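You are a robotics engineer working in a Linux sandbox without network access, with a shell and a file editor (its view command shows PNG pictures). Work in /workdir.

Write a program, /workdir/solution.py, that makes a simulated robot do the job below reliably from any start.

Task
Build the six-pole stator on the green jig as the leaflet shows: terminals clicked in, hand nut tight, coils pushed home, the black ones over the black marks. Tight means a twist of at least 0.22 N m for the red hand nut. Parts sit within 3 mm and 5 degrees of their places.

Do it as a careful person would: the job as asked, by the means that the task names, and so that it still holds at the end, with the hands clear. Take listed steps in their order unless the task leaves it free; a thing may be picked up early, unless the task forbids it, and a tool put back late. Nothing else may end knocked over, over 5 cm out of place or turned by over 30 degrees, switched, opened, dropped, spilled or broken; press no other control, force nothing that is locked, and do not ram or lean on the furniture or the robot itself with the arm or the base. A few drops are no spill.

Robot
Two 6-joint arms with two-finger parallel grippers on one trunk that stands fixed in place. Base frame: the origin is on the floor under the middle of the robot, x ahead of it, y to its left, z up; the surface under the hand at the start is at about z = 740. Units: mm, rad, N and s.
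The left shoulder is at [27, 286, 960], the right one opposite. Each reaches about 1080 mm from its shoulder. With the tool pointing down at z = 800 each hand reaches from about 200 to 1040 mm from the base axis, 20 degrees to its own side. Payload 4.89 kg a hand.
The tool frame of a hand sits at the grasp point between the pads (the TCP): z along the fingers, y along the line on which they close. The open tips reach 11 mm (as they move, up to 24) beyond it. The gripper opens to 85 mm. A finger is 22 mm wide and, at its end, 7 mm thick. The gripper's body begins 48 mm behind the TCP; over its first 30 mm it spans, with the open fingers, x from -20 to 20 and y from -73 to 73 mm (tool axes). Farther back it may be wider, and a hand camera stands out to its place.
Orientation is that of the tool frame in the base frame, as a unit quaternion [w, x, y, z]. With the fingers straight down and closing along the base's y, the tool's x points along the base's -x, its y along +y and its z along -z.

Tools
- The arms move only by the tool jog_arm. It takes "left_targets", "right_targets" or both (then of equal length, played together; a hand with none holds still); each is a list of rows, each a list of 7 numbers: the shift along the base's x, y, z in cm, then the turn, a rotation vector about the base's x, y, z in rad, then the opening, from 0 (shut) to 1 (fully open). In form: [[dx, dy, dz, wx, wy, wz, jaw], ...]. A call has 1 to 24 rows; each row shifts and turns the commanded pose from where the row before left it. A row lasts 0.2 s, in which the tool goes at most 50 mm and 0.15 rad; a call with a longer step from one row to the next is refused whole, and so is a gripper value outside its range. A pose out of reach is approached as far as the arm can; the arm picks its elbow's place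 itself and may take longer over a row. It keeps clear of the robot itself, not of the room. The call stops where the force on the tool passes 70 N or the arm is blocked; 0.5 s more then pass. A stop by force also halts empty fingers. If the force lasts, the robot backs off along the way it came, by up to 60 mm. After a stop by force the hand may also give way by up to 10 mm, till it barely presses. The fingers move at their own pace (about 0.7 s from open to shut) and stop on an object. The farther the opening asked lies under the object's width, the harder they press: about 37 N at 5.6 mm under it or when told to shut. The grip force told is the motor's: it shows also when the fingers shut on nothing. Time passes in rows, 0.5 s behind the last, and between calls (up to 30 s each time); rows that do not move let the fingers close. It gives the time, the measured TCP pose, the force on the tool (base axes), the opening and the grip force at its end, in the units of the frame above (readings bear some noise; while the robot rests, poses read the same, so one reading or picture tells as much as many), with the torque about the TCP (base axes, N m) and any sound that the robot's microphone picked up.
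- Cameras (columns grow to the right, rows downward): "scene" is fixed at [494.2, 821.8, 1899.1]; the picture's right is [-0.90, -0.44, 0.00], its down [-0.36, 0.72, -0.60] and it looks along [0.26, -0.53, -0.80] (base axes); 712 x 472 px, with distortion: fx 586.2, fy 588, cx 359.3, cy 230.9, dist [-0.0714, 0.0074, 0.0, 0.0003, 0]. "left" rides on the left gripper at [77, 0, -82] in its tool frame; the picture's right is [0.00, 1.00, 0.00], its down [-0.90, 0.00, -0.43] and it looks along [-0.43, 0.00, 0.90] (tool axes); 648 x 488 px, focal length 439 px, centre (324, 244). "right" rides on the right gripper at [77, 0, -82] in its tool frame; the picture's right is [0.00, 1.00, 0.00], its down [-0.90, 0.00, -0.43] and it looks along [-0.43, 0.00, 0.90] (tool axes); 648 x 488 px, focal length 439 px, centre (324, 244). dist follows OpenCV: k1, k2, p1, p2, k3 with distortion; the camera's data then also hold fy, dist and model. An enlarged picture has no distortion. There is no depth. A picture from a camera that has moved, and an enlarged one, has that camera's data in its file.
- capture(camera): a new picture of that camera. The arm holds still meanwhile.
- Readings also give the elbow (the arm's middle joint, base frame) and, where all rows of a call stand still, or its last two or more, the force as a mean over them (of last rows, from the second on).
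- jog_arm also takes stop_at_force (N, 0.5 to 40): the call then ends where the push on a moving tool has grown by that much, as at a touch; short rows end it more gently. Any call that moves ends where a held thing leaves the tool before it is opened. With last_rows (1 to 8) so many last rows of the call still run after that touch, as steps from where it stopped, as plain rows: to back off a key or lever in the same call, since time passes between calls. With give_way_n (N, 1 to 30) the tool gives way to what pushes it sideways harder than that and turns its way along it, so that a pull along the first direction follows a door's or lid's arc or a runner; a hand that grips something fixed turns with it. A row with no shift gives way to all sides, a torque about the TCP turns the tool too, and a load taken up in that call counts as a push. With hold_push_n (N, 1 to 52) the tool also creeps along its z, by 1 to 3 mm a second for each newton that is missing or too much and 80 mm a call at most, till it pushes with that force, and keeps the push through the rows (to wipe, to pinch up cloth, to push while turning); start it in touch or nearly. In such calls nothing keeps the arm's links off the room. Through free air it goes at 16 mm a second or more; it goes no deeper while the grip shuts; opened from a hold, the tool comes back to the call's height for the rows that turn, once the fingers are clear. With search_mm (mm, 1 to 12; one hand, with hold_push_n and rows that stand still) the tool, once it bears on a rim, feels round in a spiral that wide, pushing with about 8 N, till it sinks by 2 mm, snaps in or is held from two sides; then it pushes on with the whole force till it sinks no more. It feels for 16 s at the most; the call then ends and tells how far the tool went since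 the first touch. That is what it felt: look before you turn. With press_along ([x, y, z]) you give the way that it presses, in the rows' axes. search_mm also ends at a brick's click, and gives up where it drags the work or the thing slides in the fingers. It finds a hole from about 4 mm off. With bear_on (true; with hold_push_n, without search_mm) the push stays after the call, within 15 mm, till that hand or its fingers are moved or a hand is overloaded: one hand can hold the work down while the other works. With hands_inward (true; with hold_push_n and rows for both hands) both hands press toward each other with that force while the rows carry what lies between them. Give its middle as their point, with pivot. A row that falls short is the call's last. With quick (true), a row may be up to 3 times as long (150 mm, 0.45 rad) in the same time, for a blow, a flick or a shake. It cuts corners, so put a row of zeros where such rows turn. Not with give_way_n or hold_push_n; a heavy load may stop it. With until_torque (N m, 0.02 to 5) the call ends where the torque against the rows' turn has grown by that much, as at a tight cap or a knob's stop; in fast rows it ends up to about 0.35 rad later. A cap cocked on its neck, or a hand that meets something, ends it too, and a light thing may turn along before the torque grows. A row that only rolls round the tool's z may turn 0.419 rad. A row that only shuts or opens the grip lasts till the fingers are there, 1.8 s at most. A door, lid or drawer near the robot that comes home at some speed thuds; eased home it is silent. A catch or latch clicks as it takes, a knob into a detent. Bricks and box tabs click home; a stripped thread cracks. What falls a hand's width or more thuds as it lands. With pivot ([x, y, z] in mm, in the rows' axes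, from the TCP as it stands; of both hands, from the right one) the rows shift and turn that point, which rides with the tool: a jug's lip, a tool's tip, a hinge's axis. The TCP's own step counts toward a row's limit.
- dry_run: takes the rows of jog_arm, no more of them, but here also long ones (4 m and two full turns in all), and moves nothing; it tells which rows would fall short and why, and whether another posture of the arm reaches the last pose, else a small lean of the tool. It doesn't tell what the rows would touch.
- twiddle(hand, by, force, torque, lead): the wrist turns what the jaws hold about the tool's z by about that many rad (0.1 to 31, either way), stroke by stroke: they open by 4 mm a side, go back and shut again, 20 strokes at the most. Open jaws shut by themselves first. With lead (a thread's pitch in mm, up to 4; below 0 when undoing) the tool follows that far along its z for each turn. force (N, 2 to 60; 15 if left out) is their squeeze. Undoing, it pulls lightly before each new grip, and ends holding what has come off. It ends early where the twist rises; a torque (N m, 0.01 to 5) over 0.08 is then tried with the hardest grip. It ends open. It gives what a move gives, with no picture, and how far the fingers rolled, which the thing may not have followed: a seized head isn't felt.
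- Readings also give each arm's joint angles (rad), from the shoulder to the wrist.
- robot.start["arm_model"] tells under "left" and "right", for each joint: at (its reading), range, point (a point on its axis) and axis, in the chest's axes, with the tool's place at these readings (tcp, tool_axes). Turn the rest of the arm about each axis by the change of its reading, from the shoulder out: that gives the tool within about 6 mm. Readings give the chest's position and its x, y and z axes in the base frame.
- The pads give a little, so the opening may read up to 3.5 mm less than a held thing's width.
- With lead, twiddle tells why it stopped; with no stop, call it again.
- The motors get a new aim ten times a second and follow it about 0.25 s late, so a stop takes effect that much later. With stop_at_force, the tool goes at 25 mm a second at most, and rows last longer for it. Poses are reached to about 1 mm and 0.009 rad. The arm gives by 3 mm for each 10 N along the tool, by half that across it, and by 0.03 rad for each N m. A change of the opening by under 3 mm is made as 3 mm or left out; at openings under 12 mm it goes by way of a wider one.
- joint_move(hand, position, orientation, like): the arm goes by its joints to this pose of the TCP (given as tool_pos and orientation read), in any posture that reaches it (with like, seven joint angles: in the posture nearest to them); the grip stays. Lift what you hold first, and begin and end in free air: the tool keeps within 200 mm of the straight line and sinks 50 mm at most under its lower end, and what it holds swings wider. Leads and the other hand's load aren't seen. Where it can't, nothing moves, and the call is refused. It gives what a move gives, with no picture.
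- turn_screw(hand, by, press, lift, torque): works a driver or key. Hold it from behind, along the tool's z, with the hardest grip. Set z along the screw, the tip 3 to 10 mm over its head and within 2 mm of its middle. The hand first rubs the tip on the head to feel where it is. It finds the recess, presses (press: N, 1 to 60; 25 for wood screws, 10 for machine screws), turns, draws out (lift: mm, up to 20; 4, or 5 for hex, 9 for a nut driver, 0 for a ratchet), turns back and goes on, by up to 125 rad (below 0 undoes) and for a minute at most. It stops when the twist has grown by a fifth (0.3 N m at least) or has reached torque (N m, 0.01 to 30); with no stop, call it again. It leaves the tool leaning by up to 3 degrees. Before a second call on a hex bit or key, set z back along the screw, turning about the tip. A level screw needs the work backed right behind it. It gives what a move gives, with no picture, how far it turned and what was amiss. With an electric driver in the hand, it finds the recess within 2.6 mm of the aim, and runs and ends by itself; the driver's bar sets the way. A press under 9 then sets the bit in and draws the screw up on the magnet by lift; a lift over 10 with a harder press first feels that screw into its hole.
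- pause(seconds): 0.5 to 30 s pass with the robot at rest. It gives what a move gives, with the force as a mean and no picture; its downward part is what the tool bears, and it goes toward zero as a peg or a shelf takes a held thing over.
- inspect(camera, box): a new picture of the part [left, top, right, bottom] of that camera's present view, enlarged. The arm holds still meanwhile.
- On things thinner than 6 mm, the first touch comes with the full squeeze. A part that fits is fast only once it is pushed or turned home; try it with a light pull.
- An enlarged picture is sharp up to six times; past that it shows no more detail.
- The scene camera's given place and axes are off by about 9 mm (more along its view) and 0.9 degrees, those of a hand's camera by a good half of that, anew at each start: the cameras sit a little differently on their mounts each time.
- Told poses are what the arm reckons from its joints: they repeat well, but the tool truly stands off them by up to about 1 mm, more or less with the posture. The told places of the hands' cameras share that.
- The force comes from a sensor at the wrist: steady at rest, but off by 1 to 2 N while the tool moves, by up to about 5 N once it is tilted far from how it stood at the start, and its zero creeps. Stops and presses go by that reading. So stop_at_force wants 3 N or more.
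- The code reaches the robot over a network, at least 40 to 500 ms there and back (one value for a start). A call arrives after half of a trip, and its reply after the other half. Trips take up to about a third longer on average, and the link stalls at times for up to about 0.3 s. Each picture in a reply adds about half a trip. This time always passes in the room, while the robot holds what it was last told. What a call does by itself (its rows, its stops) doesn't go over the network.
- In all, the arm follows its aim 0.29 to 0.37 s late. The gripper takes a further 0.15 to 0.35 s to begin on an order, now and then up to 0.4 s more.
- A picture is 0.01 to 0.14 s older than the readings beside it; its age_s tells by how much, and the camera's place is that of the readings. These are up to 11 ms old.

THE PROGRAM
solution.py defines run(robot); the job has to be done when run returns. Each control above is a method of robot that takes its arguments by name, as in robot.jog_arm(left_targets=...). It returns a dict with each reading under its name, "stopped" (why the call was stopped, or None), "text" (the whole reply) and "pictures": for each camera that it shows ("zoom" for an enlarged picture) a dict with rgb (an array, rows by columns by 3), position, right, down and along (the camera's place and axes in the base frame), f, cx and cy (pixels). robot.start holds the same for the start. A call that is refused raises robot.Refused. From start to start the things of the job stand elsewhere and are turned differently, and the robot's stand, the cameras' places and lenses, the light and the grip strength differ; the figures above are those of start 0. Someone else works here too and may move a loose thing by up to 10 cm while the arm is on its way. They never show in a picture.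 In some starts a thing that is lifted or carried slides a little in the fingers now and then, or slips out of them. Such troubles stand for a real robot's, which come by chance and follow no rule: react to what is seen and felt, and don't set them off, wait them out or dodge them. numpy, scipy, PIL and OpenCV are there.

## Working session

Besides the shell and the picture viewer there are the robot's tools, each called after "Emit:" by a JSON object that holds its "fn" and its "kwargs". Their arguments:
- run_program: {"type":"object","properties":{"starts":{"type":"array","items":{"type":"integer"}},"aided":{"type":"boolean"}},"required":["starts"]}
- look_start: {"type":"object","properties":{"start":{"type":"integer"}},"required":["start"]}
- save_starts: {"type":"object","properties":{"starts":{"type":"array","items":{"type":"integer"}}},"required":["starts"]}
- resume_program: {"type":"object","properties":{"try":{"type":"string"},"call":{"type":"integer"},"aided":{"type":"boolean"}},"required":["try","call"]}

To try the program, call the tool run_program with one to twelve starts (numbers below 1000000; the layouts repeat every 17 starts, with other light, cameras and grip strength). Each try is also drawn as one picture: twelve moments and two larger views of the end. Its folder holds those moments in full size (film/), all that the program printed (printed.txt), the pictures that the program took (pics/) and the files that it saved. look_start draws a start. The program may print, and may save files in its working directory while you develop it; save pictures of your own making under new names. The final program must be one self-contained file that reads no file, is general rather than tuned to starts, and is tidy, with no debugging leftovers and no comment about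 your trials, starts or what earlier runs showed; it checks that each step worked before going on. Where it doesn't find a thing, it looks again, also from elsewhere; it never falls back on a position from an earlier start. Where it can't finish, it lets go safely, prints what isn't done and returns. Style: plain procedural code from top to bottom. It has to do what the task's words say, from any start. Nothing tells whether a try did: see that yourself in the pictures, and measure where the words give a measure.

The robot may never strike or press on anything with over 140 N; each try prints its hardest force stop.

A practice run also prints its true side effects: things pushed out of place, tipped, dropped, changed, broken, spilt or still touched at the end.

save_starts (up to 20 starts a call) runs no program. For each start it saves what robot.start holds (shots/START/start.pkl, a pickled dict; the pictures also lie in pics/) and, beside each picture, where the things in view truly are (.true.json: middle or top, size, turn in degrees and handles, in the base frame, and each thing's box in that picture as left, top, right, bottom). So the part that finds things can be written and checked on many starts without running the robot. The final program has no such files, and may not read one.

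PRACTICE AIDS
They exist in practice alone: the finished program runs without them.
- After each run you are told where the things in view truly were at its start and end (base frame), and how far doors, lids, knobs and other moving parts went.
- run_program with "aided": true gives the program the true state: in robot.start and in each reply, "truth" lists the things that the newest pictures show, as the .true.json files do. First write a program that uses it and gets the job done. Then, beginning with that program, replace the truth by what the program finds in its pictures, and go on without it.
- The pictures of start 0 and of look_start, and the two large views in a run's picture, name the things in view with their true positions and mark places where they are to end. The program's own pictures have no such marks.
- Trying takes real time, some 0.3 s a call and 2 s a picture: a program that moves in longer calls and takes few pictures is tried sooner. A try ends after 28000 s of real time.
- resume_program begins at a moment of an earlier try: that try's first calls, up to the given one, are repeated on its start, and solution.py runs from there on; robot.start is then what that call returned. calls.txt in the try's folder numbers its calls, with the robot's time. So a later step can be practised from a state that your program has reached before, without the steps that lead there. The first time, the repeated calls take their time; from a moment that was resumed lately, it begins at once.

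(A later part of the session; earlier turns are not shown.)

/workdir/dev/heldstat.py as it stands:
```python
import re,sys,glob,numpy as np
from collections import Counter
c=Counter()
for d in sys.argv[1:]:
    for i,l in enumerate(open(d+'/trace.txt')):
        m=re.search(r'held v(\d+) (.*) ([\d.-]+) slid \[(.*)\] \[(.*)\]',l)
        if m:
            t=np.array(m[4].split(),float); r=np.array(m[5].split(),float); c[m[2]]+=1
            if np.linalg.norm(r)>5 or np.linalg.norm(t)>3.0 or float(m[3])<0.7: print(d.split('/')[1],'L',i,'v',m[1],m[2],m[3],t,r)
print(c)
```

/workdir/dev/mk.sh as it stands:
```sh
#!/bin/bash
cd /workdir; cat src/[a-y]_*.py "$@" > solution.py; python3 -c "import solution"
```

Emit:
{"fn": "resume_program", "kwargs": {"try": "046_start90", "call": 51, "aided": true}}

```text
start 90: the program ran to its end; ended at 751 s after 233 calls; force stops 0; side effects: none; picture: runs/047_start90/film.png
truly, at the start (base frame, mm): lamination pack middle [690.0, 335.0, 756.0], turned -78.0 degrees; lamination pack middle [720.0, 480.0, 756.0], turned -110.0 degrees; lamination pack middle [840.0, 395.0, 756.0], turned -82.0 degrees; copper rivet middle [747.0, -5.0, 752.0], turned -129.0 degrees; copper rivet middle [612.0, 204.0, 752.0], turned 101.0 degrees; copper rivet middle [829.0, 126.0, 752.0], turned 1.0 degrees; copper coil middle [590.0, 39.0, 754.0], turned 23.0 degrees; copper coil middle [889.0, -151.0, 754.0], turned 53.0 degrees; black coil middle [665.0, -82.0, 754.0], turned -24.0 degrees; copper coil middle [856.0, -269.0, 754.0], turned -5.0 degrees; copper coil middle [599.0, 253.0, 754.0], turned -123.0 degrees; black coil middle [939.0, -148.0, 754.0], turned -59.0 degrees; terminal plate middle [753.0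, -211.0, 757.0], turned -79.0 degrees; clamp collar middle [853.0, 67.0, 750.0], turned -12.0 degrees; brass terminal middle [705.0, -10.0, 744.0], turned 146.0 degrees; brass terminal middle [742.0, 43.0, 744.0], turned -124.0 degrees
truly, at the end (base frame, mm): lamination pack middle [720.0, 150.0, 787.0], turned -90.0 degrees; lamination pack middle [720.0, 150.0, 782.0], turned -89.0 degrees; lamination pack middle [721.0, 150.0, 791.0], turned -90.0 degrees; copper rivet middle [710.0, 168.0, 786.0], turned -123.0 degrees; copper rivet middle [710.0, 131.0, 786.0], turned 134.0 degrees; copper rivet middle [741.0, 150.0, 786.0], turned -5.0 degrees; copper coil middle [590.0, 39.0, 754.0], turned 23.0 degrees; black coil middle [665.0, -82.0, 754.0], turned -24.0 degrees; copper coil middle [599.0, 253.0, 754.0], turned -123.0 degrees; terminal plate middle [720.0, 150.0, 797.0], turned -90.0 degrees; clamp collar middle [853.0, 67.0, 750.0], turned -12.0 degrees; brass terminal middle [731.0, 132.0, 804.0], turned 151.0 degrees; brass terminal middle [742.0, 43.0, 744.0], turned -124.0 degrees; red hand nut middle [720.0, -104.0, 750.0], turned -160.0 degrees; magnet cage middle [720.0, -600.0, 753.0], turned -90.0 degrees
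The stator is built.
```

```bash
cd /workdir; grep -E "^ *(! |> do_step|< slide_in|< line_up None)" runs/047_start90/trace.txt | cut -c1-120; dev/mk.sh dev/dbg.py; awk 'length>120' src/*.py
```

```text
> do_step <step pack [0. 0. 0.]> t=122.7 call=54
  ! wrong key 60
   ! keyed in hand 60
   ! keyed in hand 0
 < slide_in True cpu7
> do_step <step pack [0. 0. 5.]> t=202.3 call=82
  ! wrong key 180
   ! keyed in hand 180
   ! keyed in hand 0
 < slide_in True cpu8
> do_step <step pack [0. 0. 9.]> t=283.4 call=109
  ! wrong key 240
   ! keyed in hand 120
   ! keyed in hand 0
 < slide_in True cpu5
> do_step <step rivet [ 0. 21. -6.]> t=354.0 call=135
 ! plan <rivet [829.9 126.8 752.9] up[0. 0. 1.] s1.00 rise-0.35> rel [109. -24. -28.] build pl/0147.pkl
 < slide_in True cpu1
> do_step <step rivet [-18. -11.  -6.]> t=415.1 call=160
 < slide_in True cpu1
> do_step <step rivet [ 18. -11.  -6.]> t=476.1 call=184
 < slide_in True cpu1
> do_step <step plate [ 0.  0. 14.]> t=536.2 call=208
  ! wrong key 120
   ! keyed in hand 120
   ! keyed in hand 0
 < slide_in True cpu8
> do_step <step terminal [18. 11. 15.]> t=618.4 call=236
 < slide_in True cpu4
```

Emit:
{"fn": "run_program", "kwargs": {"starts": [100,101,102,103,104,105,106,107,108,109], "aided": true}}

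```text
start 100: the program ran to its end; ended at 1961 s after 635 calls; force stops 0; side effects: none; picture: runs/048_start100/film.png
truly, at the start (base frame, mm): lamination pack middle [740.0, 335.0, 756.0], turned -78.0 degrees; lamination pack middle [770.0, 480.0, 756.0], turned -110.0 degrees; lamination pack middle [890.0, 395.0, 756.0], turned -82.0 degrees; copper rivet middle [878.0, 182.0, 752.0], turned -126.0 degrees; copper rivet middle [670.0, 163.0, 752.0], turned 136.0 degrees; copper rivet middle [908.0, 141.0, 752.0], turned -95.0 degrees; copper coil middle [744.0, -59.0, 754.0], turned -78.0 degrees; copper coil middle [598.0, -5.0, 754.0], turned -87.0 degrees; black coil middle [687.0, -112.0, 754.0], turned 137.0 degrees; copper coil middle [653.0, 12.0, 754.0], turned 160.0 degrees; copper coil middle [825.0, -284.0, 754.0], turned 96.0 degrees; black coil middle [886.0, -177.0, 754.0], turned 169.0 degrees; terminal plate middle [805.0, -210.0, 757.0], turned -75.0 degrees; clamp collar middle [899.0, 98.0, 750.0], turned -137.0 degrees; brass terminal middle [646.0, 119.0, 744.0], turned -89.0 degrees; brass terminal middle [636.0, 195.0, 744.0], turned -89.0 degrees
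truly, at the end (base frame, mm): lamination pack middle [770.0, 150.0, 791.0], turned -90.0 degrees; lamination pack middle [770.0, 150.0, 782.0], turned -90.0 degrees; lamination pack middle [770.0, 150.0, 787.0], turned -90.0 degrees; copper rivet middle [759.0, 131.0, 786.0], turned -83.0 degrees; copper rivet middle [759.0, 168.0, 786.0], turned 109.0 degrees; copper coil middle [803.0, 169.0, 786.0], turned 30.0 degrees; copper coil middle [804.0, 131.0, 786.0], turned -30.0 degrees; black coil middle [770.0, 188.0, 786.0], turned 90.0 degrees; copper coil middle [737.0, 131.0, 786.0], turned -150.0 degrees; copper coil middle [737.0, 168.0, 786.0], turned 150.0 degrees; black coil middle [770.0, 111.0, 786.0], turned -90.0 degrees; terminal plate middle [770.0, 150.0, 797.0], turned -90.0 degrees; clamp collar middle [770.0, 150.0, 810.0], turned -150.0 degrees; brass terminal middle [748.0, 150.0, 804.0], turned 167.0 degrees; brass terminal middle [781.0, 168.0, 804.0], turned -153.0 degrees; red hand nut middle [770.0, 150.0, 830.0], turned 156.0 degrees
The stator is built.

start 101: the program ran to its end; ended at 2387 s after 864 calls; force stops 0; side effects: none; picture: runs/048_start101/film.png
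truly, at the start (base frame, mm): lamination pack middle [640.0, 235.0, 756.0], turned -78.0 degrees; lamination pack middle [670.0, 380.0, 756.0], turned -110.0 degrees; lamination pack middle [790.0, 295.0, 756.0], turned -82.0 degrees; copper rivet middle [895.0, 359.0, 752.0], turned -24.0 degrees; copper rivet middle [782.0, 449.0, 752.0], turned 179.0 degrees; copper rivet middle [535.0, -41.0, 752.0], turned -70.0 degrees; copper coil middle [550.0, -119.0, 754.0], turned 147.0 degrees; copper coil middle [614.0, -265.0, 754.0], turned -107.0 degrees; black coil middle [550.0, -1.0, 754.0], turned -112.0 degrees; copper coil middle [482.0, -258.0, 754.0], turned -73.0 degrees; copper coil middle [684.0, -158.0, 754.0], turned -177.0 degrees; black coil middle [673.0, -64.0, 754.0], turned 135.0 degrees; terminal plate middle [705.0, -310.0, 757.0], turned -75.0 degrees; clamp collar middle [635.0, -391.0, 750.0], turned 173.0 degrees; brass terminal middle [802.0, -6.0, 744.0], turned -167.0 degrees; brass terminal middle [804.0, 88.0, 749.0], turned -7.0 degrees
truly, at the end (base frame, mm): lamination pack middle [670.0, 50.0, 787.0], turned -90.0 degrees; lamination pack middle [671.0, 50.0, 782.0], turned -90.0 degrees; lamination pack middle [670.0, 50.0, 791.0], turned -90.0 degrees; copper rivet middle [660.0, 32.0, 786.0], turned -172.0 degrees; copper rivet middle [660.0, 68.0, 786.0], turned -68.0 degrees; copper coil middle [704.0, 32.0, 786.0], turned 150.0 degrees; copper coil middle [637.0, 69.0, 786.0], turned -30.0 degrees; copper coil middle [704.0, 69.0, 786.0], turned 30.0 degrees; copper coil middle [637.0, 31.0, 786.0], turned -150.0 degrees; black coil middle [670.0, 12.0, 786.0], turned 90.0 degrees; terminal plate middle [670.0, 50.0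, 797.0], turned -90.0 degrees; clamp collar middle [670.0, 50.0, 810.0], turned -135.0 degrees; brass terminal middle [648.0, 50.0, 804.0], turned -142.0 degrees; red hand nut middle [670.0, 50.0, 830.0], turned 99.0 degrees; magnet cage middle [670.0, -700.0, 753.0], turned -90.0 degrees
The stator is built.

start 102: the program ran to its end; ended at 1974 s after 730 calls; force stops 0; side effects: none; picture: runs/048_start102/film.png
truly, at the start (base frame, mm): lamination pack middle [790.0, 285.0, 756.0], turned -78.0 degrees; lamination pack middle [820.0, 430.0, 756.0], turned -110.0 degrees; lamination pack middle [940.0, 345.0, 756.0], turned -82.0 degrees; copper rivet middle [923.0, 127.0, 752.0], turned 12.0 degrees; copper rivet middle [985.0, 36.0, 752.0], turned 134.0 degrees; copper rivet middle [732.0, 189.0, 752.0], turned 177.0 degrees; copper coil middle [795.0, -59.0, 754.0], turned -180.0 degrees; copper coil middle [715.0, 68.0, 754.0], turned 167.0 degrees; black coil middle [718.0, -260.0, 754.0], turned -88.0 degrees; copper coil middle [884.0, 235.0, 754.0], turned -149.0 degrees; copper coil middle [807.0, -168.0, 754.0], turned 84.0 degrees; black coil middle [1032.0, -149.0, 754.0], turned 109.0 degrees; terminal plate middle [855.0, -260.0, 757.0], turned -75.0 degrees; clamp collar middle [847.0, -7.0, 750.0], turned 55.0 degrees; brass terminal middle [705.0, -144.0, 744.0], turned -64.0 degrees; brass terminal middle [799.0, -121.0, 744.0], turned 44.0 degrees
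truly, at the end (base frame, mm): lamination pack middle [820.0, 100.0, 787.0], turned -90.0 degrees; lamination pack middle [819.0, 100.0, 782.0], turned -90.0 degrees; lamination pack middle [820.0, 100.0, 791.0], turned -90.0 degrees; copper rivet middle [809.0, 118.0, 786.0], turned 131.0 degrees; copper rivet middle [809.0, 82.0, 786.0], turned -137.0 degrees; copper coil middle [787.0, 119.0, 786.0], turned 150.0 degrees; copper coil middle [853.0, 81.0, 786.0], turned 150.0 degrees; black coil middle [820.0, 138.0, 786.0], turned -90.0 degrees; copper coil middle [787.0, 80.0, 786.0], turned -150.0 degrees; copper coil middle [853.0, 119.0, 786.0], turned 30.0 degrees; black coil middle [820.0, 62.0, 786.0], turned 90.0 degrees; terminal plate middle [820.0, 100.0, 797.0], turned -91.0 degrees; clamp collar middle [820.0, 100.0, 810.0], turned 90.0 degrees; brass terminal middle [830.0, 81.0, 804.0], turned -88.0 degrees; brass terminal middle [831.0, 118.0, 804.0], turned -153.0 degrees; brass terminal middle [798.0, 100.0, 804.0], turned -164.0 degrees
The stator is built.

start 103: the program ran to its end; ended at 1717 s after 633 calls; force stops 0; side effects: none; picture: runs/048_start103/film.png
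truly, at the start (base frame, mm): lamination pack middle [640.0, 185.0, 756.0], turned -78.0 degrees; lamination pack middle [670.0, 330.0, 756.0], turned -110.0 degrees; lamination pack middle [790.0, 245.0, 756.0], turned -82.0 degrees; copper rivet middle [766.0, 147.0, 752.0], turned 19.0 degrees; copper rivet middle [714.0, -83.0, 752.0], turned 23.0 degrees; copper rivet middle [622.0, -83.0, 752.0], turned 18.0 degrees; copper coil middle [842.0, -338.0, 754.0], turned 136.0 degrees; copper coil middle [804.0, -62.0, 754.0], turned -41.0 degrees; black coil middle [515.0, -229.0, 754.0], turned 169.0 degrees; copper coil middle [561.0, -64.0, 754.0], turned 122.0 degrees; copper coil middle [705.0, -218.0, 754.0], turned 1.0 degrees; black coil middle [844.0, -10.0, 754.0], turned 129.0 degrees; terminal plate middle [705.0, -360.0, 757.0], turned -75.0 degrees; clamp collar middle [458.0, -46.0, 750.0], turned -123.0 degrees; brass terminal middle [617.0, -232.0, 744.0], turned -27.0 degrees; brass terminal middle [543.0, 14.0, 744.0], turned 83.0 degrees
truly, at the end (base frame, mm): lamination pack middle [670.0, 0.0, 787.0], turned -90.0 degrees; lamination pack middle [670.0, 0.0, 782.0], turned -90.0 degrees; lamination pack middle [670.0, 0.0, 791.0], turned -90.0 degrees; copper rivet middle [659.0, -18.0, 786.0], turned 62.0 degrees; copper rivet middle [659.0, 18.0, 786.0], turned 11.0 degrees; copper rivet middle [691.0, 0.0, 786.0], turned 15.0 degrees; copper coil middle [637.0, 18.0, 786.0], turned 150.0 degrees; copper coil middle [704.0, -19.0, 786.0], turned -30.0 degrees; black coil middle [670.0, 38.0, 786.0], turned 90.0 degrees; copper coil middle [703.0, 18.0, 786.0], turned -150.0 degrees; copper coil middle [637.0, -19.0, 786.0],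 turned 30.0 degrees; black coil middle [671.0, -38.0, 786.0], turned 90.0 degrees; terminal plate middle [670.0, 0.0, 797.0], turned -90.0 degrees; clamp collar middle [670.0, 0.0, 810.0], turned -121.0 degrees; brass terminal middle [681.0, 18.0, 804.0], turned -149.0 degrees; brass terminal middle [648.0, 0.0, 804.0], turned 153.0 degrees
The stator is built.

start 104: the program ran to its end; ended at 1772 s after 637 calls; force stops 0; side effects: none; picture: runs/048_start104/film.png
truly, at the start (base frame, mm): lamination pack middle [690.0, 235.0, 756.0], turned -78.0 degrees; lamination pack middle [720.0, 380.0, 756.0], turned -110.0 degrees; lamination pack middle [840.0, 295.0, 756.0], turned -82.0 degrees; copper rivet middle [839.0, -228.0, 752.0], turned -44.0 degrees; copper rivet middle [511.0, -6.0, 752.0], turned -69.0 degrees; copper rivet middle [827.0, 2.0, 752.0], turned 179.0 degrees; copper coil middle [750.0, -207.0, 754.0], turned 130.0 degrees; copper coil middle [602.0, 132.0, 754.0], turned -28.0 degrees; black coil middle [882.0, -229.0, 754.0], turned -33.0 degrees; copper coil middle [816.0, 203.0, 754.0], turned 114.0 degrees; copper coil middle [605.0, 29.0, 754.0], turned -94.0 degrees; black coil middle [674.0, -228.0, 754.0], turned -161.0 degrees; terminal plate middle [755.0, -310.0, 757.0], turned -75.0 degrees; clamp collar middle [692.0, -120.0, 750.0], turned -18.0 degrees; brass terminal middle [838.0, 38.0, 744.0], turned -17.0 degrees; brass terminal middle [741.0, 143.0, 744.0], turned -60.0 degrees
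truly, at the end (base frame, mm): lamination pack middle [720.0, 50.0, 791.0], turned -90.0 degrees; lamination pack middle [720.0, 49.0, 782.0], turned -90.0 degrees; lamination pack middle [720.0, 50.0, 787.0], turned -90.0 degrees; copper rivet middle [709.0, 31.0, 786.0], turned -4.0 degrees; copper rivet middle [709.0, 68.0, 786.0], turned 158.0 degrees; copper coil middle [753.0, 69.0, 786.0], turned 30.0 degrees; black coil middle [721.0, 88.0, 786.0], turned -90.0 degrees; copper coil middle [687.0, 31.0, 786.0], turned -150.0 degrees; copper coil middle [687.0, 68.0, 786.0], turned -30.0 degrees; black coil middle [720.0, 11.0, 786.0], turned 90.0 degrees; terminal plate middle [720.0, 50.0, 797.0], turned -90.0 degrees; clamp collar middle [720.0, 49.0, 810.0], turned 0.0 degrees; brass terminal middle [698.0, 50.0, 804.0], turned 112.0 degrees; brass terminal middle [730.0, 68.0, 804.0], turned -146.0 degrees; red hand nut middle [720.0, 50.0, 830.0], turned -19.0 degrees; magnet cage middle [720.0, -700.0, 753.0], turned -90.0 degrees
The stator is built.

start 105: the program ran to its end; ended at 1943 s after 702 calls; force stops 0; side effects: none; picture: runs/048_start105/film.png
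truly, at the start (base frame, mm): lamination pack middle [640.0, 185.0, 756.0], turned -78.0 degrees; lamination pack middle [670.0, 330.0, 756.0], turned -110.0 degrees; lamination pack middle [790.0, 245.0, 756.0], turned -82.0 degrees; copper rivet middle [778.0, -20.0, 752.0], turned 142.0 degrees; copper rivet middle [858.0, 110.0, 757.0], turned -61.0 degrees; copper rivet middle [845.0, -7.0, 752.0], turned 42.0 degrees; copper coil middle [651.0, -273.0, 754.0], turned 6.0 degrees; copper coil middle [454.0, -238.0, 754.0], turned 157.0 degrees; black coil middle [593.0, -251.0, 754.0], turned 35.0 degrees; copper coil middle [741.0, -290.0, 754.0], turned -69.0 degrees; copper coil middle [843.0, -179.0, 754.0], turned -4.0 degrees; black coil middle [792.0, -430.0, 754.0], turned 64.0 degrees; terminal plate middle [705.0, -360.0, 757.0], turned -75.0 degrees; clamp collar middle [897.0, -319.0, 750.0], turned 134.0 degrees; brass terminal middle [470.0, -178.0, 744.0], turned 72.0 degrees; brass terminal middle [537.0, -322.0, 744.0], turned -59.0 degrees
truly, at the end (base frame, mm): lamination pack middle [670.0, 0.0, 787.0], turned -90.0 degrees; lamination pack middle [670.0, 0.0, 782.0], turned -90.0 degrees; lamination pack middle [670.0, 0.0, 791.0], turned -90.0 degrees; copper rivet middle [659.0, -18.0, 786.0], turned -163.0 degrees; copper rivet middle [691.0, 0.0, 786.0], turned -70.0 degrees; copper rivet middle [660.0, 18.0, 786.0], turned 22.0 degrees; copper coil middle [637.0, 19.0, 786.0], turned -30.0 degrees; copper coil middle [704.0, 18.0, 786.0], turned -150.0 degrees; black coil middle [671.0, 38.0, 786.0], turned 90.0 degrees; copper coil middle [637.0, -19.0, 786.0], turned 30.0 degrees; copper coil middle [704.0, -19.0, 786.0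], turned -30.0 degrees; black coil middle [670.0, -38.0, 786.0], turned 90.0 degrees; terminal plate middle [670.0, 0.0, 797.0], turned -90.0 degrees; clamp collar middle [670.0, 0.0, 810.0], turned 165.0 degrees; brass terminal middle [648.0, 0.0, 804.0], turned 153.0 degrees; brass terminal middle [681.0, 18.0, 804.0], turned 24.0 degrees
The stator is built.

start 106: the program ran to its end; ended at 1921 s after 624 calls; force stops 0; side effects: none; picture: runs/048_start106/film.png
truly, at the start (base frame, mm): lamination pack middle [690.0, 235.0, 756.0], turned -78.0 degrees; lamination pack middle [720.0, 380.0, 756.0], turned -110.0 degrees; lamination pack middle [840.0, 295.0, 756.0], turned -82.0 degrees; copper rivet middle [896.0, 101.0, 757.0], turned -117.0 degrees; copper rivet middle [635.0, 107.0, 752.0], turned -28.0 degrees; copper rivet middle [749.0, -143.0, 752.0], turned 78.0 degrees; copper coil middle [595.0, -31.0, 754.0], turned -125.0 degrees; copper coil middle [513.0, -116.0, 754.0], turned 58.0 degrees; black coil middle [915.0, -313.0, 754.0], turned 13.0 degrees; copper coil middle [567.0, 111.0, 754.0], turned 80.0 degrees; copper coil middle [874.0, -45.0, 754.0], turned -57.0 degrees; black coil middle [742.0, -233.0, 754.0], turned 49.0 degrees; terminal plate middle [755.0, -310.0, 757.0], turned -75.0 degrees; clamp collar middle [635.0, -125.0, 750.0], turned 127.0 degrees; brass terminal middle [935.0, -155.0, 744.0], turned 40.0 degrees; brass terminal middle [674.0, -72.0, 744.0], turned 160.0 degrees
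truly, at the end (base frame, mm): lamination pack middle [720.0, 50.0, 791.0], turned -90.0 degrees; lamination pack middle [720.0, 50.0, 782.0], turned -90.0 degrees; lamination pack middle [720.0, 50.0, 787.0], turned -90.0 degrees; copper rivet middle [709.0, 68.0, 786.0], turned -133.0 degrees; copper rivet middle [710.0, 31.0, 786.0], turned 17.0 degrees; copper rivet middle [741.0, 50.0, 786.0], turned 82.0 degrees; copper coil middle [754.0, 31.0, 786.0], turned 150.0 degrees; copper coil middle [753.0, 68.0, 786.0], turned -150.0 degrees; black coil middle [720.0, 88.0, 786.0], turned 90.0 degrees; copper coil middle [687.0, 68.0, 786.0], turned 150.0 degrees; copper coil middle [687.0, 31.0, 786.0], turned 30.0 degrees; black coil middle [721.0, 11.0, 786.0], turned 90.0 degrees; terminal plate middle [720.0, 50.0, 797.0], turned -89.0 degrees; clamp collar middle [721.0, 50.0, 810.0], turned 152.0 degrees; brass terminal middle [698.0, 49.0, 804.0], turned -147.0 degrees; brass terminal middle [730.0, 69.0, 804.0], turned -152.0 degrees
The stator is built.

start 107: the program ran to its end; ended at 2065 s after 697 calls; force stops 0; side effects: none; picture: runs/048_start107/film.png
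truly, at the start (base frame, mm): lamination pack middle [690.0, 335.0, 756.0], turned -78.0 degrees; lamination pack middle [720.0, 480.0, 756.0], turned -110.0 degrees; lamination pack middle [840.0, 395.0, 756.0], turned -82.0 degrees; copper rivet middle [747.0, -5.0, 752.0], turned -129.0 degrees; copper rivet middle [612.0, 204.0, 752.0], turned 101.0 degrees; copper rivet middle [829.0, 126.0, 752.0], turned 1.0 degrees; copper coil middle [590.0, 39.0, 754.0], turned 23.0 degrees; copper coil middle [889.0, -151.0, 754.0], turned 53.0 degrees; black coil middle [665.0, -82.0, 754.0], turned -24.0 degrees; copper coil middle [856.0, -269.0, 754.0], turned -5.0 degrees; copper coil middle [599.0, 253.0, 754.0], turned -123.0 degrees; black coil middle [939.0, -148.0, 754.0], turned -59.0 degrees; terminal plate middle [753.0, -211.0, 757.0], turned -79.0 degrees; clamp collar middle [853.0, 67.0, 750.0], turned -12.0 degrees; brass terminal middle [705.0, -10.0, 744.0], turned 146.0 degrees; brass terminal middle [742.0, 43.0, 744.0], turned -124.0 degrees
truly, at the end (base frame, mm): lamination pack middle [720.0, 150.0, 787.0], turned -90.0 degrees; lamination pack middle [720.0, 150.0, 782.0], turned -90.0 degrees; lamination pack middle [720.0, 150.0, 791.0], turned -90.0 degrees; copper rivet middle [709.0, 132.0, 786.0], turned 130.0 degrees; copper rivet middle [709.0, 168.0, 786.0], turned -16.0 degrees; copper coil middle [753.0, 131.0, 786.0], turned -30.0 degrees; copper coil middle [753.0, 169.0, 786.0], turned 30.0 degrees; black coil middle [720.0, 112.0, 786.0], turned -90.0 degrees; copper coil middle [686.0, 169.0, 786.0], turned -30.0 degrees; copper coil middle [687.0, 131.0, 786.0], turned -150.0 degrees; black coil middle [720.0, 188.0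, 786.0], turned -90.0 degrees; terminal plate middle [720.0, 150.0, 797.0], turned -90.0 degrees; clamp collar middle [720.0, 151.0, 810.0], turned -32.0 degrees; brass terminal middle [698.0, 150.0, 804.0], turned 165.0 degrees; brass terminal middle [730.0, 169.0, 804.0], turned 167.0 degrees; red hand nut middle [720.0, 150.0, 830.0], turned 155.0 degrees
The stator is built.

start 108: the program ran to its end; ended at 2125 s after 724 calls; force stops 0; side effects: none; picture: runs/048_start108/film.png
truly, at the start (base frame, mm): lamination pack middle [740.0, 185.0, 756.0], turned -78.0 degrees; lamination pack middle [770.0, 330.0, 756.0], turned -110.0 degrees; lamination pack middle [890.0, 245.0, 756.0], turned -82.0 degrees; copper rivet middle [702.0, -211.0, 752.0], turned 39.0 degrees; copper rivet middle [844.0, 106.0, 752.0], turned 48.0 degrees; copper rivet middle [932.0, 163.0, 752.0], turned -130.0 degrees; copper coil middle [877.0, -349.0, 754.0], turned -117.0 degrees; copper coil middle [977.0, -246.0, 754.0], turned 74.0 degrees; black coil middle [695.0, -335.0, 754.0], turned -147.0 degrees; copper coil middle [568.0, 61.0, 754.0], turned 139.0 degrees; copper coil middle [915.0, -9.0, 754.0], turned -173.0 degrees; black coil middle [904.0, -71.0, 754.0], turned 100.0 degrees; terminal plate middle [805.0, -360.0, 757.0], turned -75.0 degrees; clamp collar middle [788.0, -129.0, 750.0], turned -78.0 degrees; brass terminal middle [984.0, -332.0, 744.0], turned -172.0 degrees; brass terminal middle [877.0, 4.0, 744.0], turned 64.0 degrees
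truly, at the end (base frame, mm): lamination pack middle [770.0, 0.0, 791.0], turned -90.0 degrees; lamination pack middle [770.0, 0.0, 782.0], turned -90.0 degrees; lamination pack middle [770.0, 0.0, 787.0], turned -90.0 degrees; copper rivet middle [759.0, -18.0, 786.0], turned 71.0 degrees; copper rivet middle [759.0, 18.0, 786.0], turned 34.0 degrees; copper coil middle [803.0, 19.0, 786.0], turned -150.0 degrees; copper coil middle [803.0, -19.0, 786.0], turned 150.0 degrees; black coil middle [770.0, -38.0, 786.0], turned -90.0 degrees; copper coil middle [736.0, -19.0, 786.0], turned -150.0 degrees; copper coil middle [736.0, 18.0, 786.0], turned 150.0 degrees; black coil middle [770.0, 38.0, 786.0], turned -90.0 degrees; terminal plate middle [770.0, 0.0, 797.0], turned -90.0 degrees; clamp collar middle [770.0, -1.0, 810.0], turned -70.0 degrees; brass terminal middle [748.0, 0.0, 804.0], turned -23.0 degrees; red hand nut middle [770.0, 0.0, 830.0], turned 163.0 degrees
The stator is built.

start 109: the program ran to its end; ended at 1837 s after 673 calls; force stops 0; side effects: none; picture: runs/048_start109/film.png
truly, at the start (base frame, mm): lamination pack middle [790.0, 385.0, 756.0], turned -78.0 degrees; lamination pack middle [820.0, 530.0, 756.0], turned -110.0 degrees; lamination pack middle [940.0, 445.0, 756.0], turned -82.0 degrees; copper rivet middle [871.0, 336.0, 752.0], turned -57.0 degrees; copper rivet middle [710.0, 184.0, 752.0], turned -105.0 degrees; copper rivet middle [940.0, 45.0, 757.0], turned 33.0 degrees; copper coil middle [967.0, -263.0, 754.0], turned 29.0 degrees; copper coil middle [694.0, 297.0, 754.0], turned 25.0 degrees; black coil middle [972.0, 193.0, 754.0], turned -164.0 degrees; copper coil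 middle [861.0, 23.0, 754.0], turned -167.0 degrees; copper coil middle [699.0, 60.0, 754.0], turned 89.0 degrees; black coil middle [898.0, -78.0, 754.0], turned -122.0 degrees; terminal plate middle [855.0, -160.0, 757.0], turned -75.0 degrees; clamp collar middle [660.0, -84.0, 750.0], turned 117.0 degrees; brass terminal middle [818.0, 42.0, 744.0], turned -131.0 degrees; brass terminal middle [910.0, 333.0, 744.0], turned -26.0 degrees
truly, at the end (base frame, mm): lamination pack middle [820.0, 200.0, 787.0], turned -90.0 degrees; lamination pack middle [820.0, 200.0, 782.0], turned -90.0 degrees; lamination pack middle [820.0, 200.0, 791.0], turned -90.0 degrees; copper rivet middle [809.0, 218.0, 786.0], turned -119.0 degrees; copper rivet middle [809.0, 182.0, 786.0], turned 107.0 degrees; copper coil middle [854.0, 218.0, 786.0], turned 30.0 degrees; copper coil middle [787.0, 181.0, 786.0], turned 30.0 degrees; black coil middle [820.0, 162.0, 786.0], turned -90.0 degrees; copper coil middle [853.0, 180.0, 786.0], turned 150.0 degrees; copper coil middle [787.0, 219.0, 786.0], turned 150.0 degrees; black coil middle [820.0, 238.0, 786.0], turned 90.0 degrees; terminal plate middle [820.0, 200.0, 797.0], turned -90.0 degrees; clamp collar middle [820.0, 200.0, 810.0], turned 139.0 degrees; brass terminal middle [830.0, 218.0, 804.0], turned -130.0 degrees; brass terminal middle [798.0, 200.0, 804.0], turned 80.0 degrees; red hand nut middle [820.0, 200.0, 830.0], turned -26.0 degrees
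The stator is built.
```

```bash
cd /workdir; cp -r src dev/old/v10; python3 dev/sum.py runs/048_start*/ | grep -v "stops so far" | grep -v "build pl/" | grep -v "seated_gap (1\." | cut -c1-150 | head -120; python3 dev/heldstat.py runs/048_start*
```

```text
== runs/048_start100/ The stator is built.
== runs/048_start101/ The stator is built.
 L45 [0:pack] #69 jog_arm left pos[670.7, 379.8, 792.0] open 54.3 row 5 left: the held thing left the tool
 L48 [0:pack] < pick_up False cpu0
 L49 [0:pack] > search pack [671.71 379.22 772.2 ] t=192.0 call=72
 L313 [6:plate] #234 jog_arm right pos[669.8, 50.6, 899.1] open 45.2 row 17 right: the held thing left the tool
 L316 [6:plate] < slide_in False cpu1
 L324 [6:plate] < seated_gap None cpu1
 L331 [6:plate] < seated_gap None cpu1
 L338 [6:plate] < seated_gap None cpu1
 L345 [6:plate] < seated_gap None cpu1
 L346 [6:plate] < finish False cpu3
 L347 [6:plate] > search plate [671.34  49.48 879.66] t=634.7 call=247
 L357 [6:plate] < stray_on_work <plate [538.8 -41.5 744.1] up[-0. -0.  1.] s1.00 rise0.05> cpu83
 L868 [11:terminal] #491 jog_arm left pos[626.9, 47.3, 863.7] open 0.0 row 17 left: the held thing left the tool
 L871 [11:terminal] < slide_in False cpu1
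 L879 [11:terminal] < seated_gap None cpu0
 L886 [11:terminal] < seated_gap None cpu0
 L893 [11:terminal] < seated_gap None cpu0
 L900 [11:terminal] < seated_gap None cpu0
 L901 [11:terminal] < finish False cpu2
 L902 [11:terminal] > search terminal [627.87  44.16 844.1 ] t=1308.8 call=503
 L912 [11:terminal] < stray_on_work <terminal [622.7  72.4 757.5] up[ 1. -0.  0.] s1.00 rise0.10> cpu34
 L922 [11:terminal] ! plan <terminal [622.7  72.4 757.5] up[ 1. -0.  0.] s1.00 rise0.10> rel [-49.  23. -24.] shift pl/0515.pkl
 L1376 [18:copper coil] #760 jog_arm left pos[614.5, -176.5, 827.3] open 16.4 row 5 left: the held thing left the tool
 L1379 [18:copper coil] < slide_in False cpu1
 L1380 [18:copper coil] > search copper coil [ 615.86 -176.75  807.79] t=2125.1 call=761
 L1403 [18:copper coil] #777 jog_arm right pos[604.8, -150.8, 840.6] open 16.9 row 7 right: the held thing left the tool
 L1406 [18:copper coil] > search copper coil [ 604.95 -154.05  821.13] t=2180.6 call=778
== runs/048_start102/ The stator is built.
 L404 [7:terminal] #261 jog_arm right pos[696.3, -122.9, 821.3] open 0.0 row 4 right: the held thing left the tool
 L406 [7:terminal] < hand_over False cpu0
 L407 [7:terminal] > search terminal [ 698.33 -118.4   800.74] t=664.4 call=262
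 L748 [9:terminal] < seated_gap (2.02, 0.01) cpu0
 L984 [13:black coil] < pick_up False cpu0
 L985 [13:black coil] > search black coil [ 720.39 -258.79  754.28] t=1548.2 call=550
== runs/048_start103/ The stator is built.
 L833 [13:black coil] < pick_up False cpu0
 L834 [13:black coil] > search black coil [ 513.82 -230.53  755.4 ] t=1307.0 call=469
== runs/048_start104/ The stator is built.
 L500 [9:terminal] ! plan <terminal [739.5 142.2 745.3] up[ 1.  0. -0.] s1.00 rise-0.09> rel [ 21.  93. -36.] shift pl/0319.pkl
 L800 [13:black coil] #471 jog_arm right pos[816.9, -88.4, 827.5] open 17.2 row 8 right: the held thing left the tool
 L803 [13:black coil] < slide_in False cpu1
 L804 [13:black coil] > search black coil [815.51 -89.42 808.04] t=1352.4 call=472
== runs/048_start105/ The stator is built.
 L349 [7:terminal] #248 jog_arm right pos[750.9, -289.9, 821.8] open 0.0 row 7 right: the held thing left the tool
 L351 [7:terminal] < hand_over False cpu1
 L352 [7:terminal] > search terminal [ 752.02 -285.71  802.3 ] t=617.1 call=249
 L467 [8:terminal] #315 jog_arm left pos[564.5, 23.6, 827.9] open 0.0 row 8 left: the held thing left the tool
 L470 [8:terminal] < slide_in False cpu1
 L471 [8:terminal] > search terminal [564.65  14.48 810.48] t=773.8 call=316
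 L481 [8:terminal] < stray_on_work <terminal [545.1  47.7 745. ] up[1. 0. 0.] s1.00 rise0.22> cpu34
 L488 [8:terminal] < pick_up False cpu0
 L489 [8:terminal] > search terminal [545.12  47.74 745.02] t=836.6 call=330
== runs/048_start106/ The stator is built.
== runs/048_start107/ The stator is built.
 L360 [7:terminal] #255 jog_arm left pos[655.0, 88.8, 831.5] open 0.0 row 14 left: the held thing left the tool
 L363 [7:terminal] < slide_in False cpu1
 L364 [7:terminal] > search terminal [655.8   80.49 813.44] t=695.0 call=256
 L374 [7:terminal] < stray_on_work <terminal [691.1   9.7 745.7] up[1. 0. 0.] s1.00 rise-0.31> cpu36
 L980 [15:copper coil] #595 jog_arm right pos[570.0, 0.6, 814.9] open 16.7 row 14 right: the held thing left the tool
 L983 [15:copper coil] > search copper coil [571.13  -0.98 795.76] t=1799.2 call=596
== runs/048_start108/ The stator is built.
 L357 [7:terminal] ! plan <terminal [877.1   6.6 745.5] up[ 1.  0. -0.] s1.00 rise-0.13> rel [107.   5. -36.] shift pl/0238.pkl
 L364 [7:terminal] #244 jog_arm left pos[718.8, -24.5, 873.6] open 8.9 row 9 left: the held thing left the tool
 L367 [7:terminal] > search terminal [719.6  -23.6  853.92] t=651.3 call=245
 L375 [7:terminal] < stray_on_work <terminal [768.4 -14.2 805.4] up[ 1. -0.  0.] s1.00 rise0.00> cpu41
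 L385 [7:terminal] ! plan <terminal [768.4 -14.2 805.4] up[ 1. -0.  0.] s1.00 rise0.00> rel [ -2. -16.  24.] shift pl/0257.pkl
 L680 [9:terminal] #386 jog_arm right pos[593.8, -57.5, 797.1] open 0.0 row 21 right: the held thing left the tool
 L683 [9:terminal] > search terminal [597.66 -53.31 779.02] t=1057.0 call=387
 L1166 [15:copper coil] < slide_in False cpu3
== runs/048_start109/ The stator is built.
048_start100 L 646 v 146 collar 0.97 [ 0.  -0.1  4.4] [ 0.   0.7 -0. ]
048_start105 L 881 v 204 black coil 0.97 [-0.5 -0.1  6.6] [-0.8  1.3  0.3]
048_start107 L 1105 v 242 copper coil 0.97 [-0.7  0.  12.5] [ 0.1  0.6 -0.1]
048_start108 L 412 v 107 terminal 0.65 [-0.3  0.1  0.2] [-0.  -0.5  0.2]
048_start108 L 569 v 127 terminal 0.68 [-0.4  0.1 -0.1] [-0.  -2.1 -0.1]
048_start108 L 898 v 175 nut 0.79 [ 2.9  0.  -1.6] [-0.  -3.5 -0. ]
048_start108 L 1162 v 223 copper coil 0.71 [ 6.6  0.1 10.1] [  0.  -33.9   0.2]
048_start108 L 1188 v 224 copper coil 0.72 [ 6.3  0.1 10. ] [  0.  -30.9   0.2]
Counter({'terminal': 121, 'copper coil': 95, 'rivet': 62, 'pack': 60, 'black coil': 50, 'plate': 30, 'nut': 23, 'collar': 20})
```

```bash
cd /workdir && ls && cat dev/mk.sh && wc -l src/*.py && awk 'length>120' src/*.py | head && ls runs | tail -15
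```

```text
dev
pics
runs
shots
solution.py
src
start0
#!/bin/bash
cd /workdir; cat src/[a-y]_*.py "$@" > solution.py; python3 -c "import solution"
   250 src/a_geom.py
   163 src/b_parts.py
   179 src/c_fit.py
   239 src/d_arm.py
   118 src/e_survey.py
   555 src/f_find.py
   306 src/g_plan.py
   197 src/h_handle.py
   351 src/i_build.py
  2358 total
046_start96
046_start97
046_start98
046_start99
047_start90
048_start100
048_start101
048_start102
048_start103
048_start104
048_start105
048_start106
048_start107
048_start108
048_start109
```

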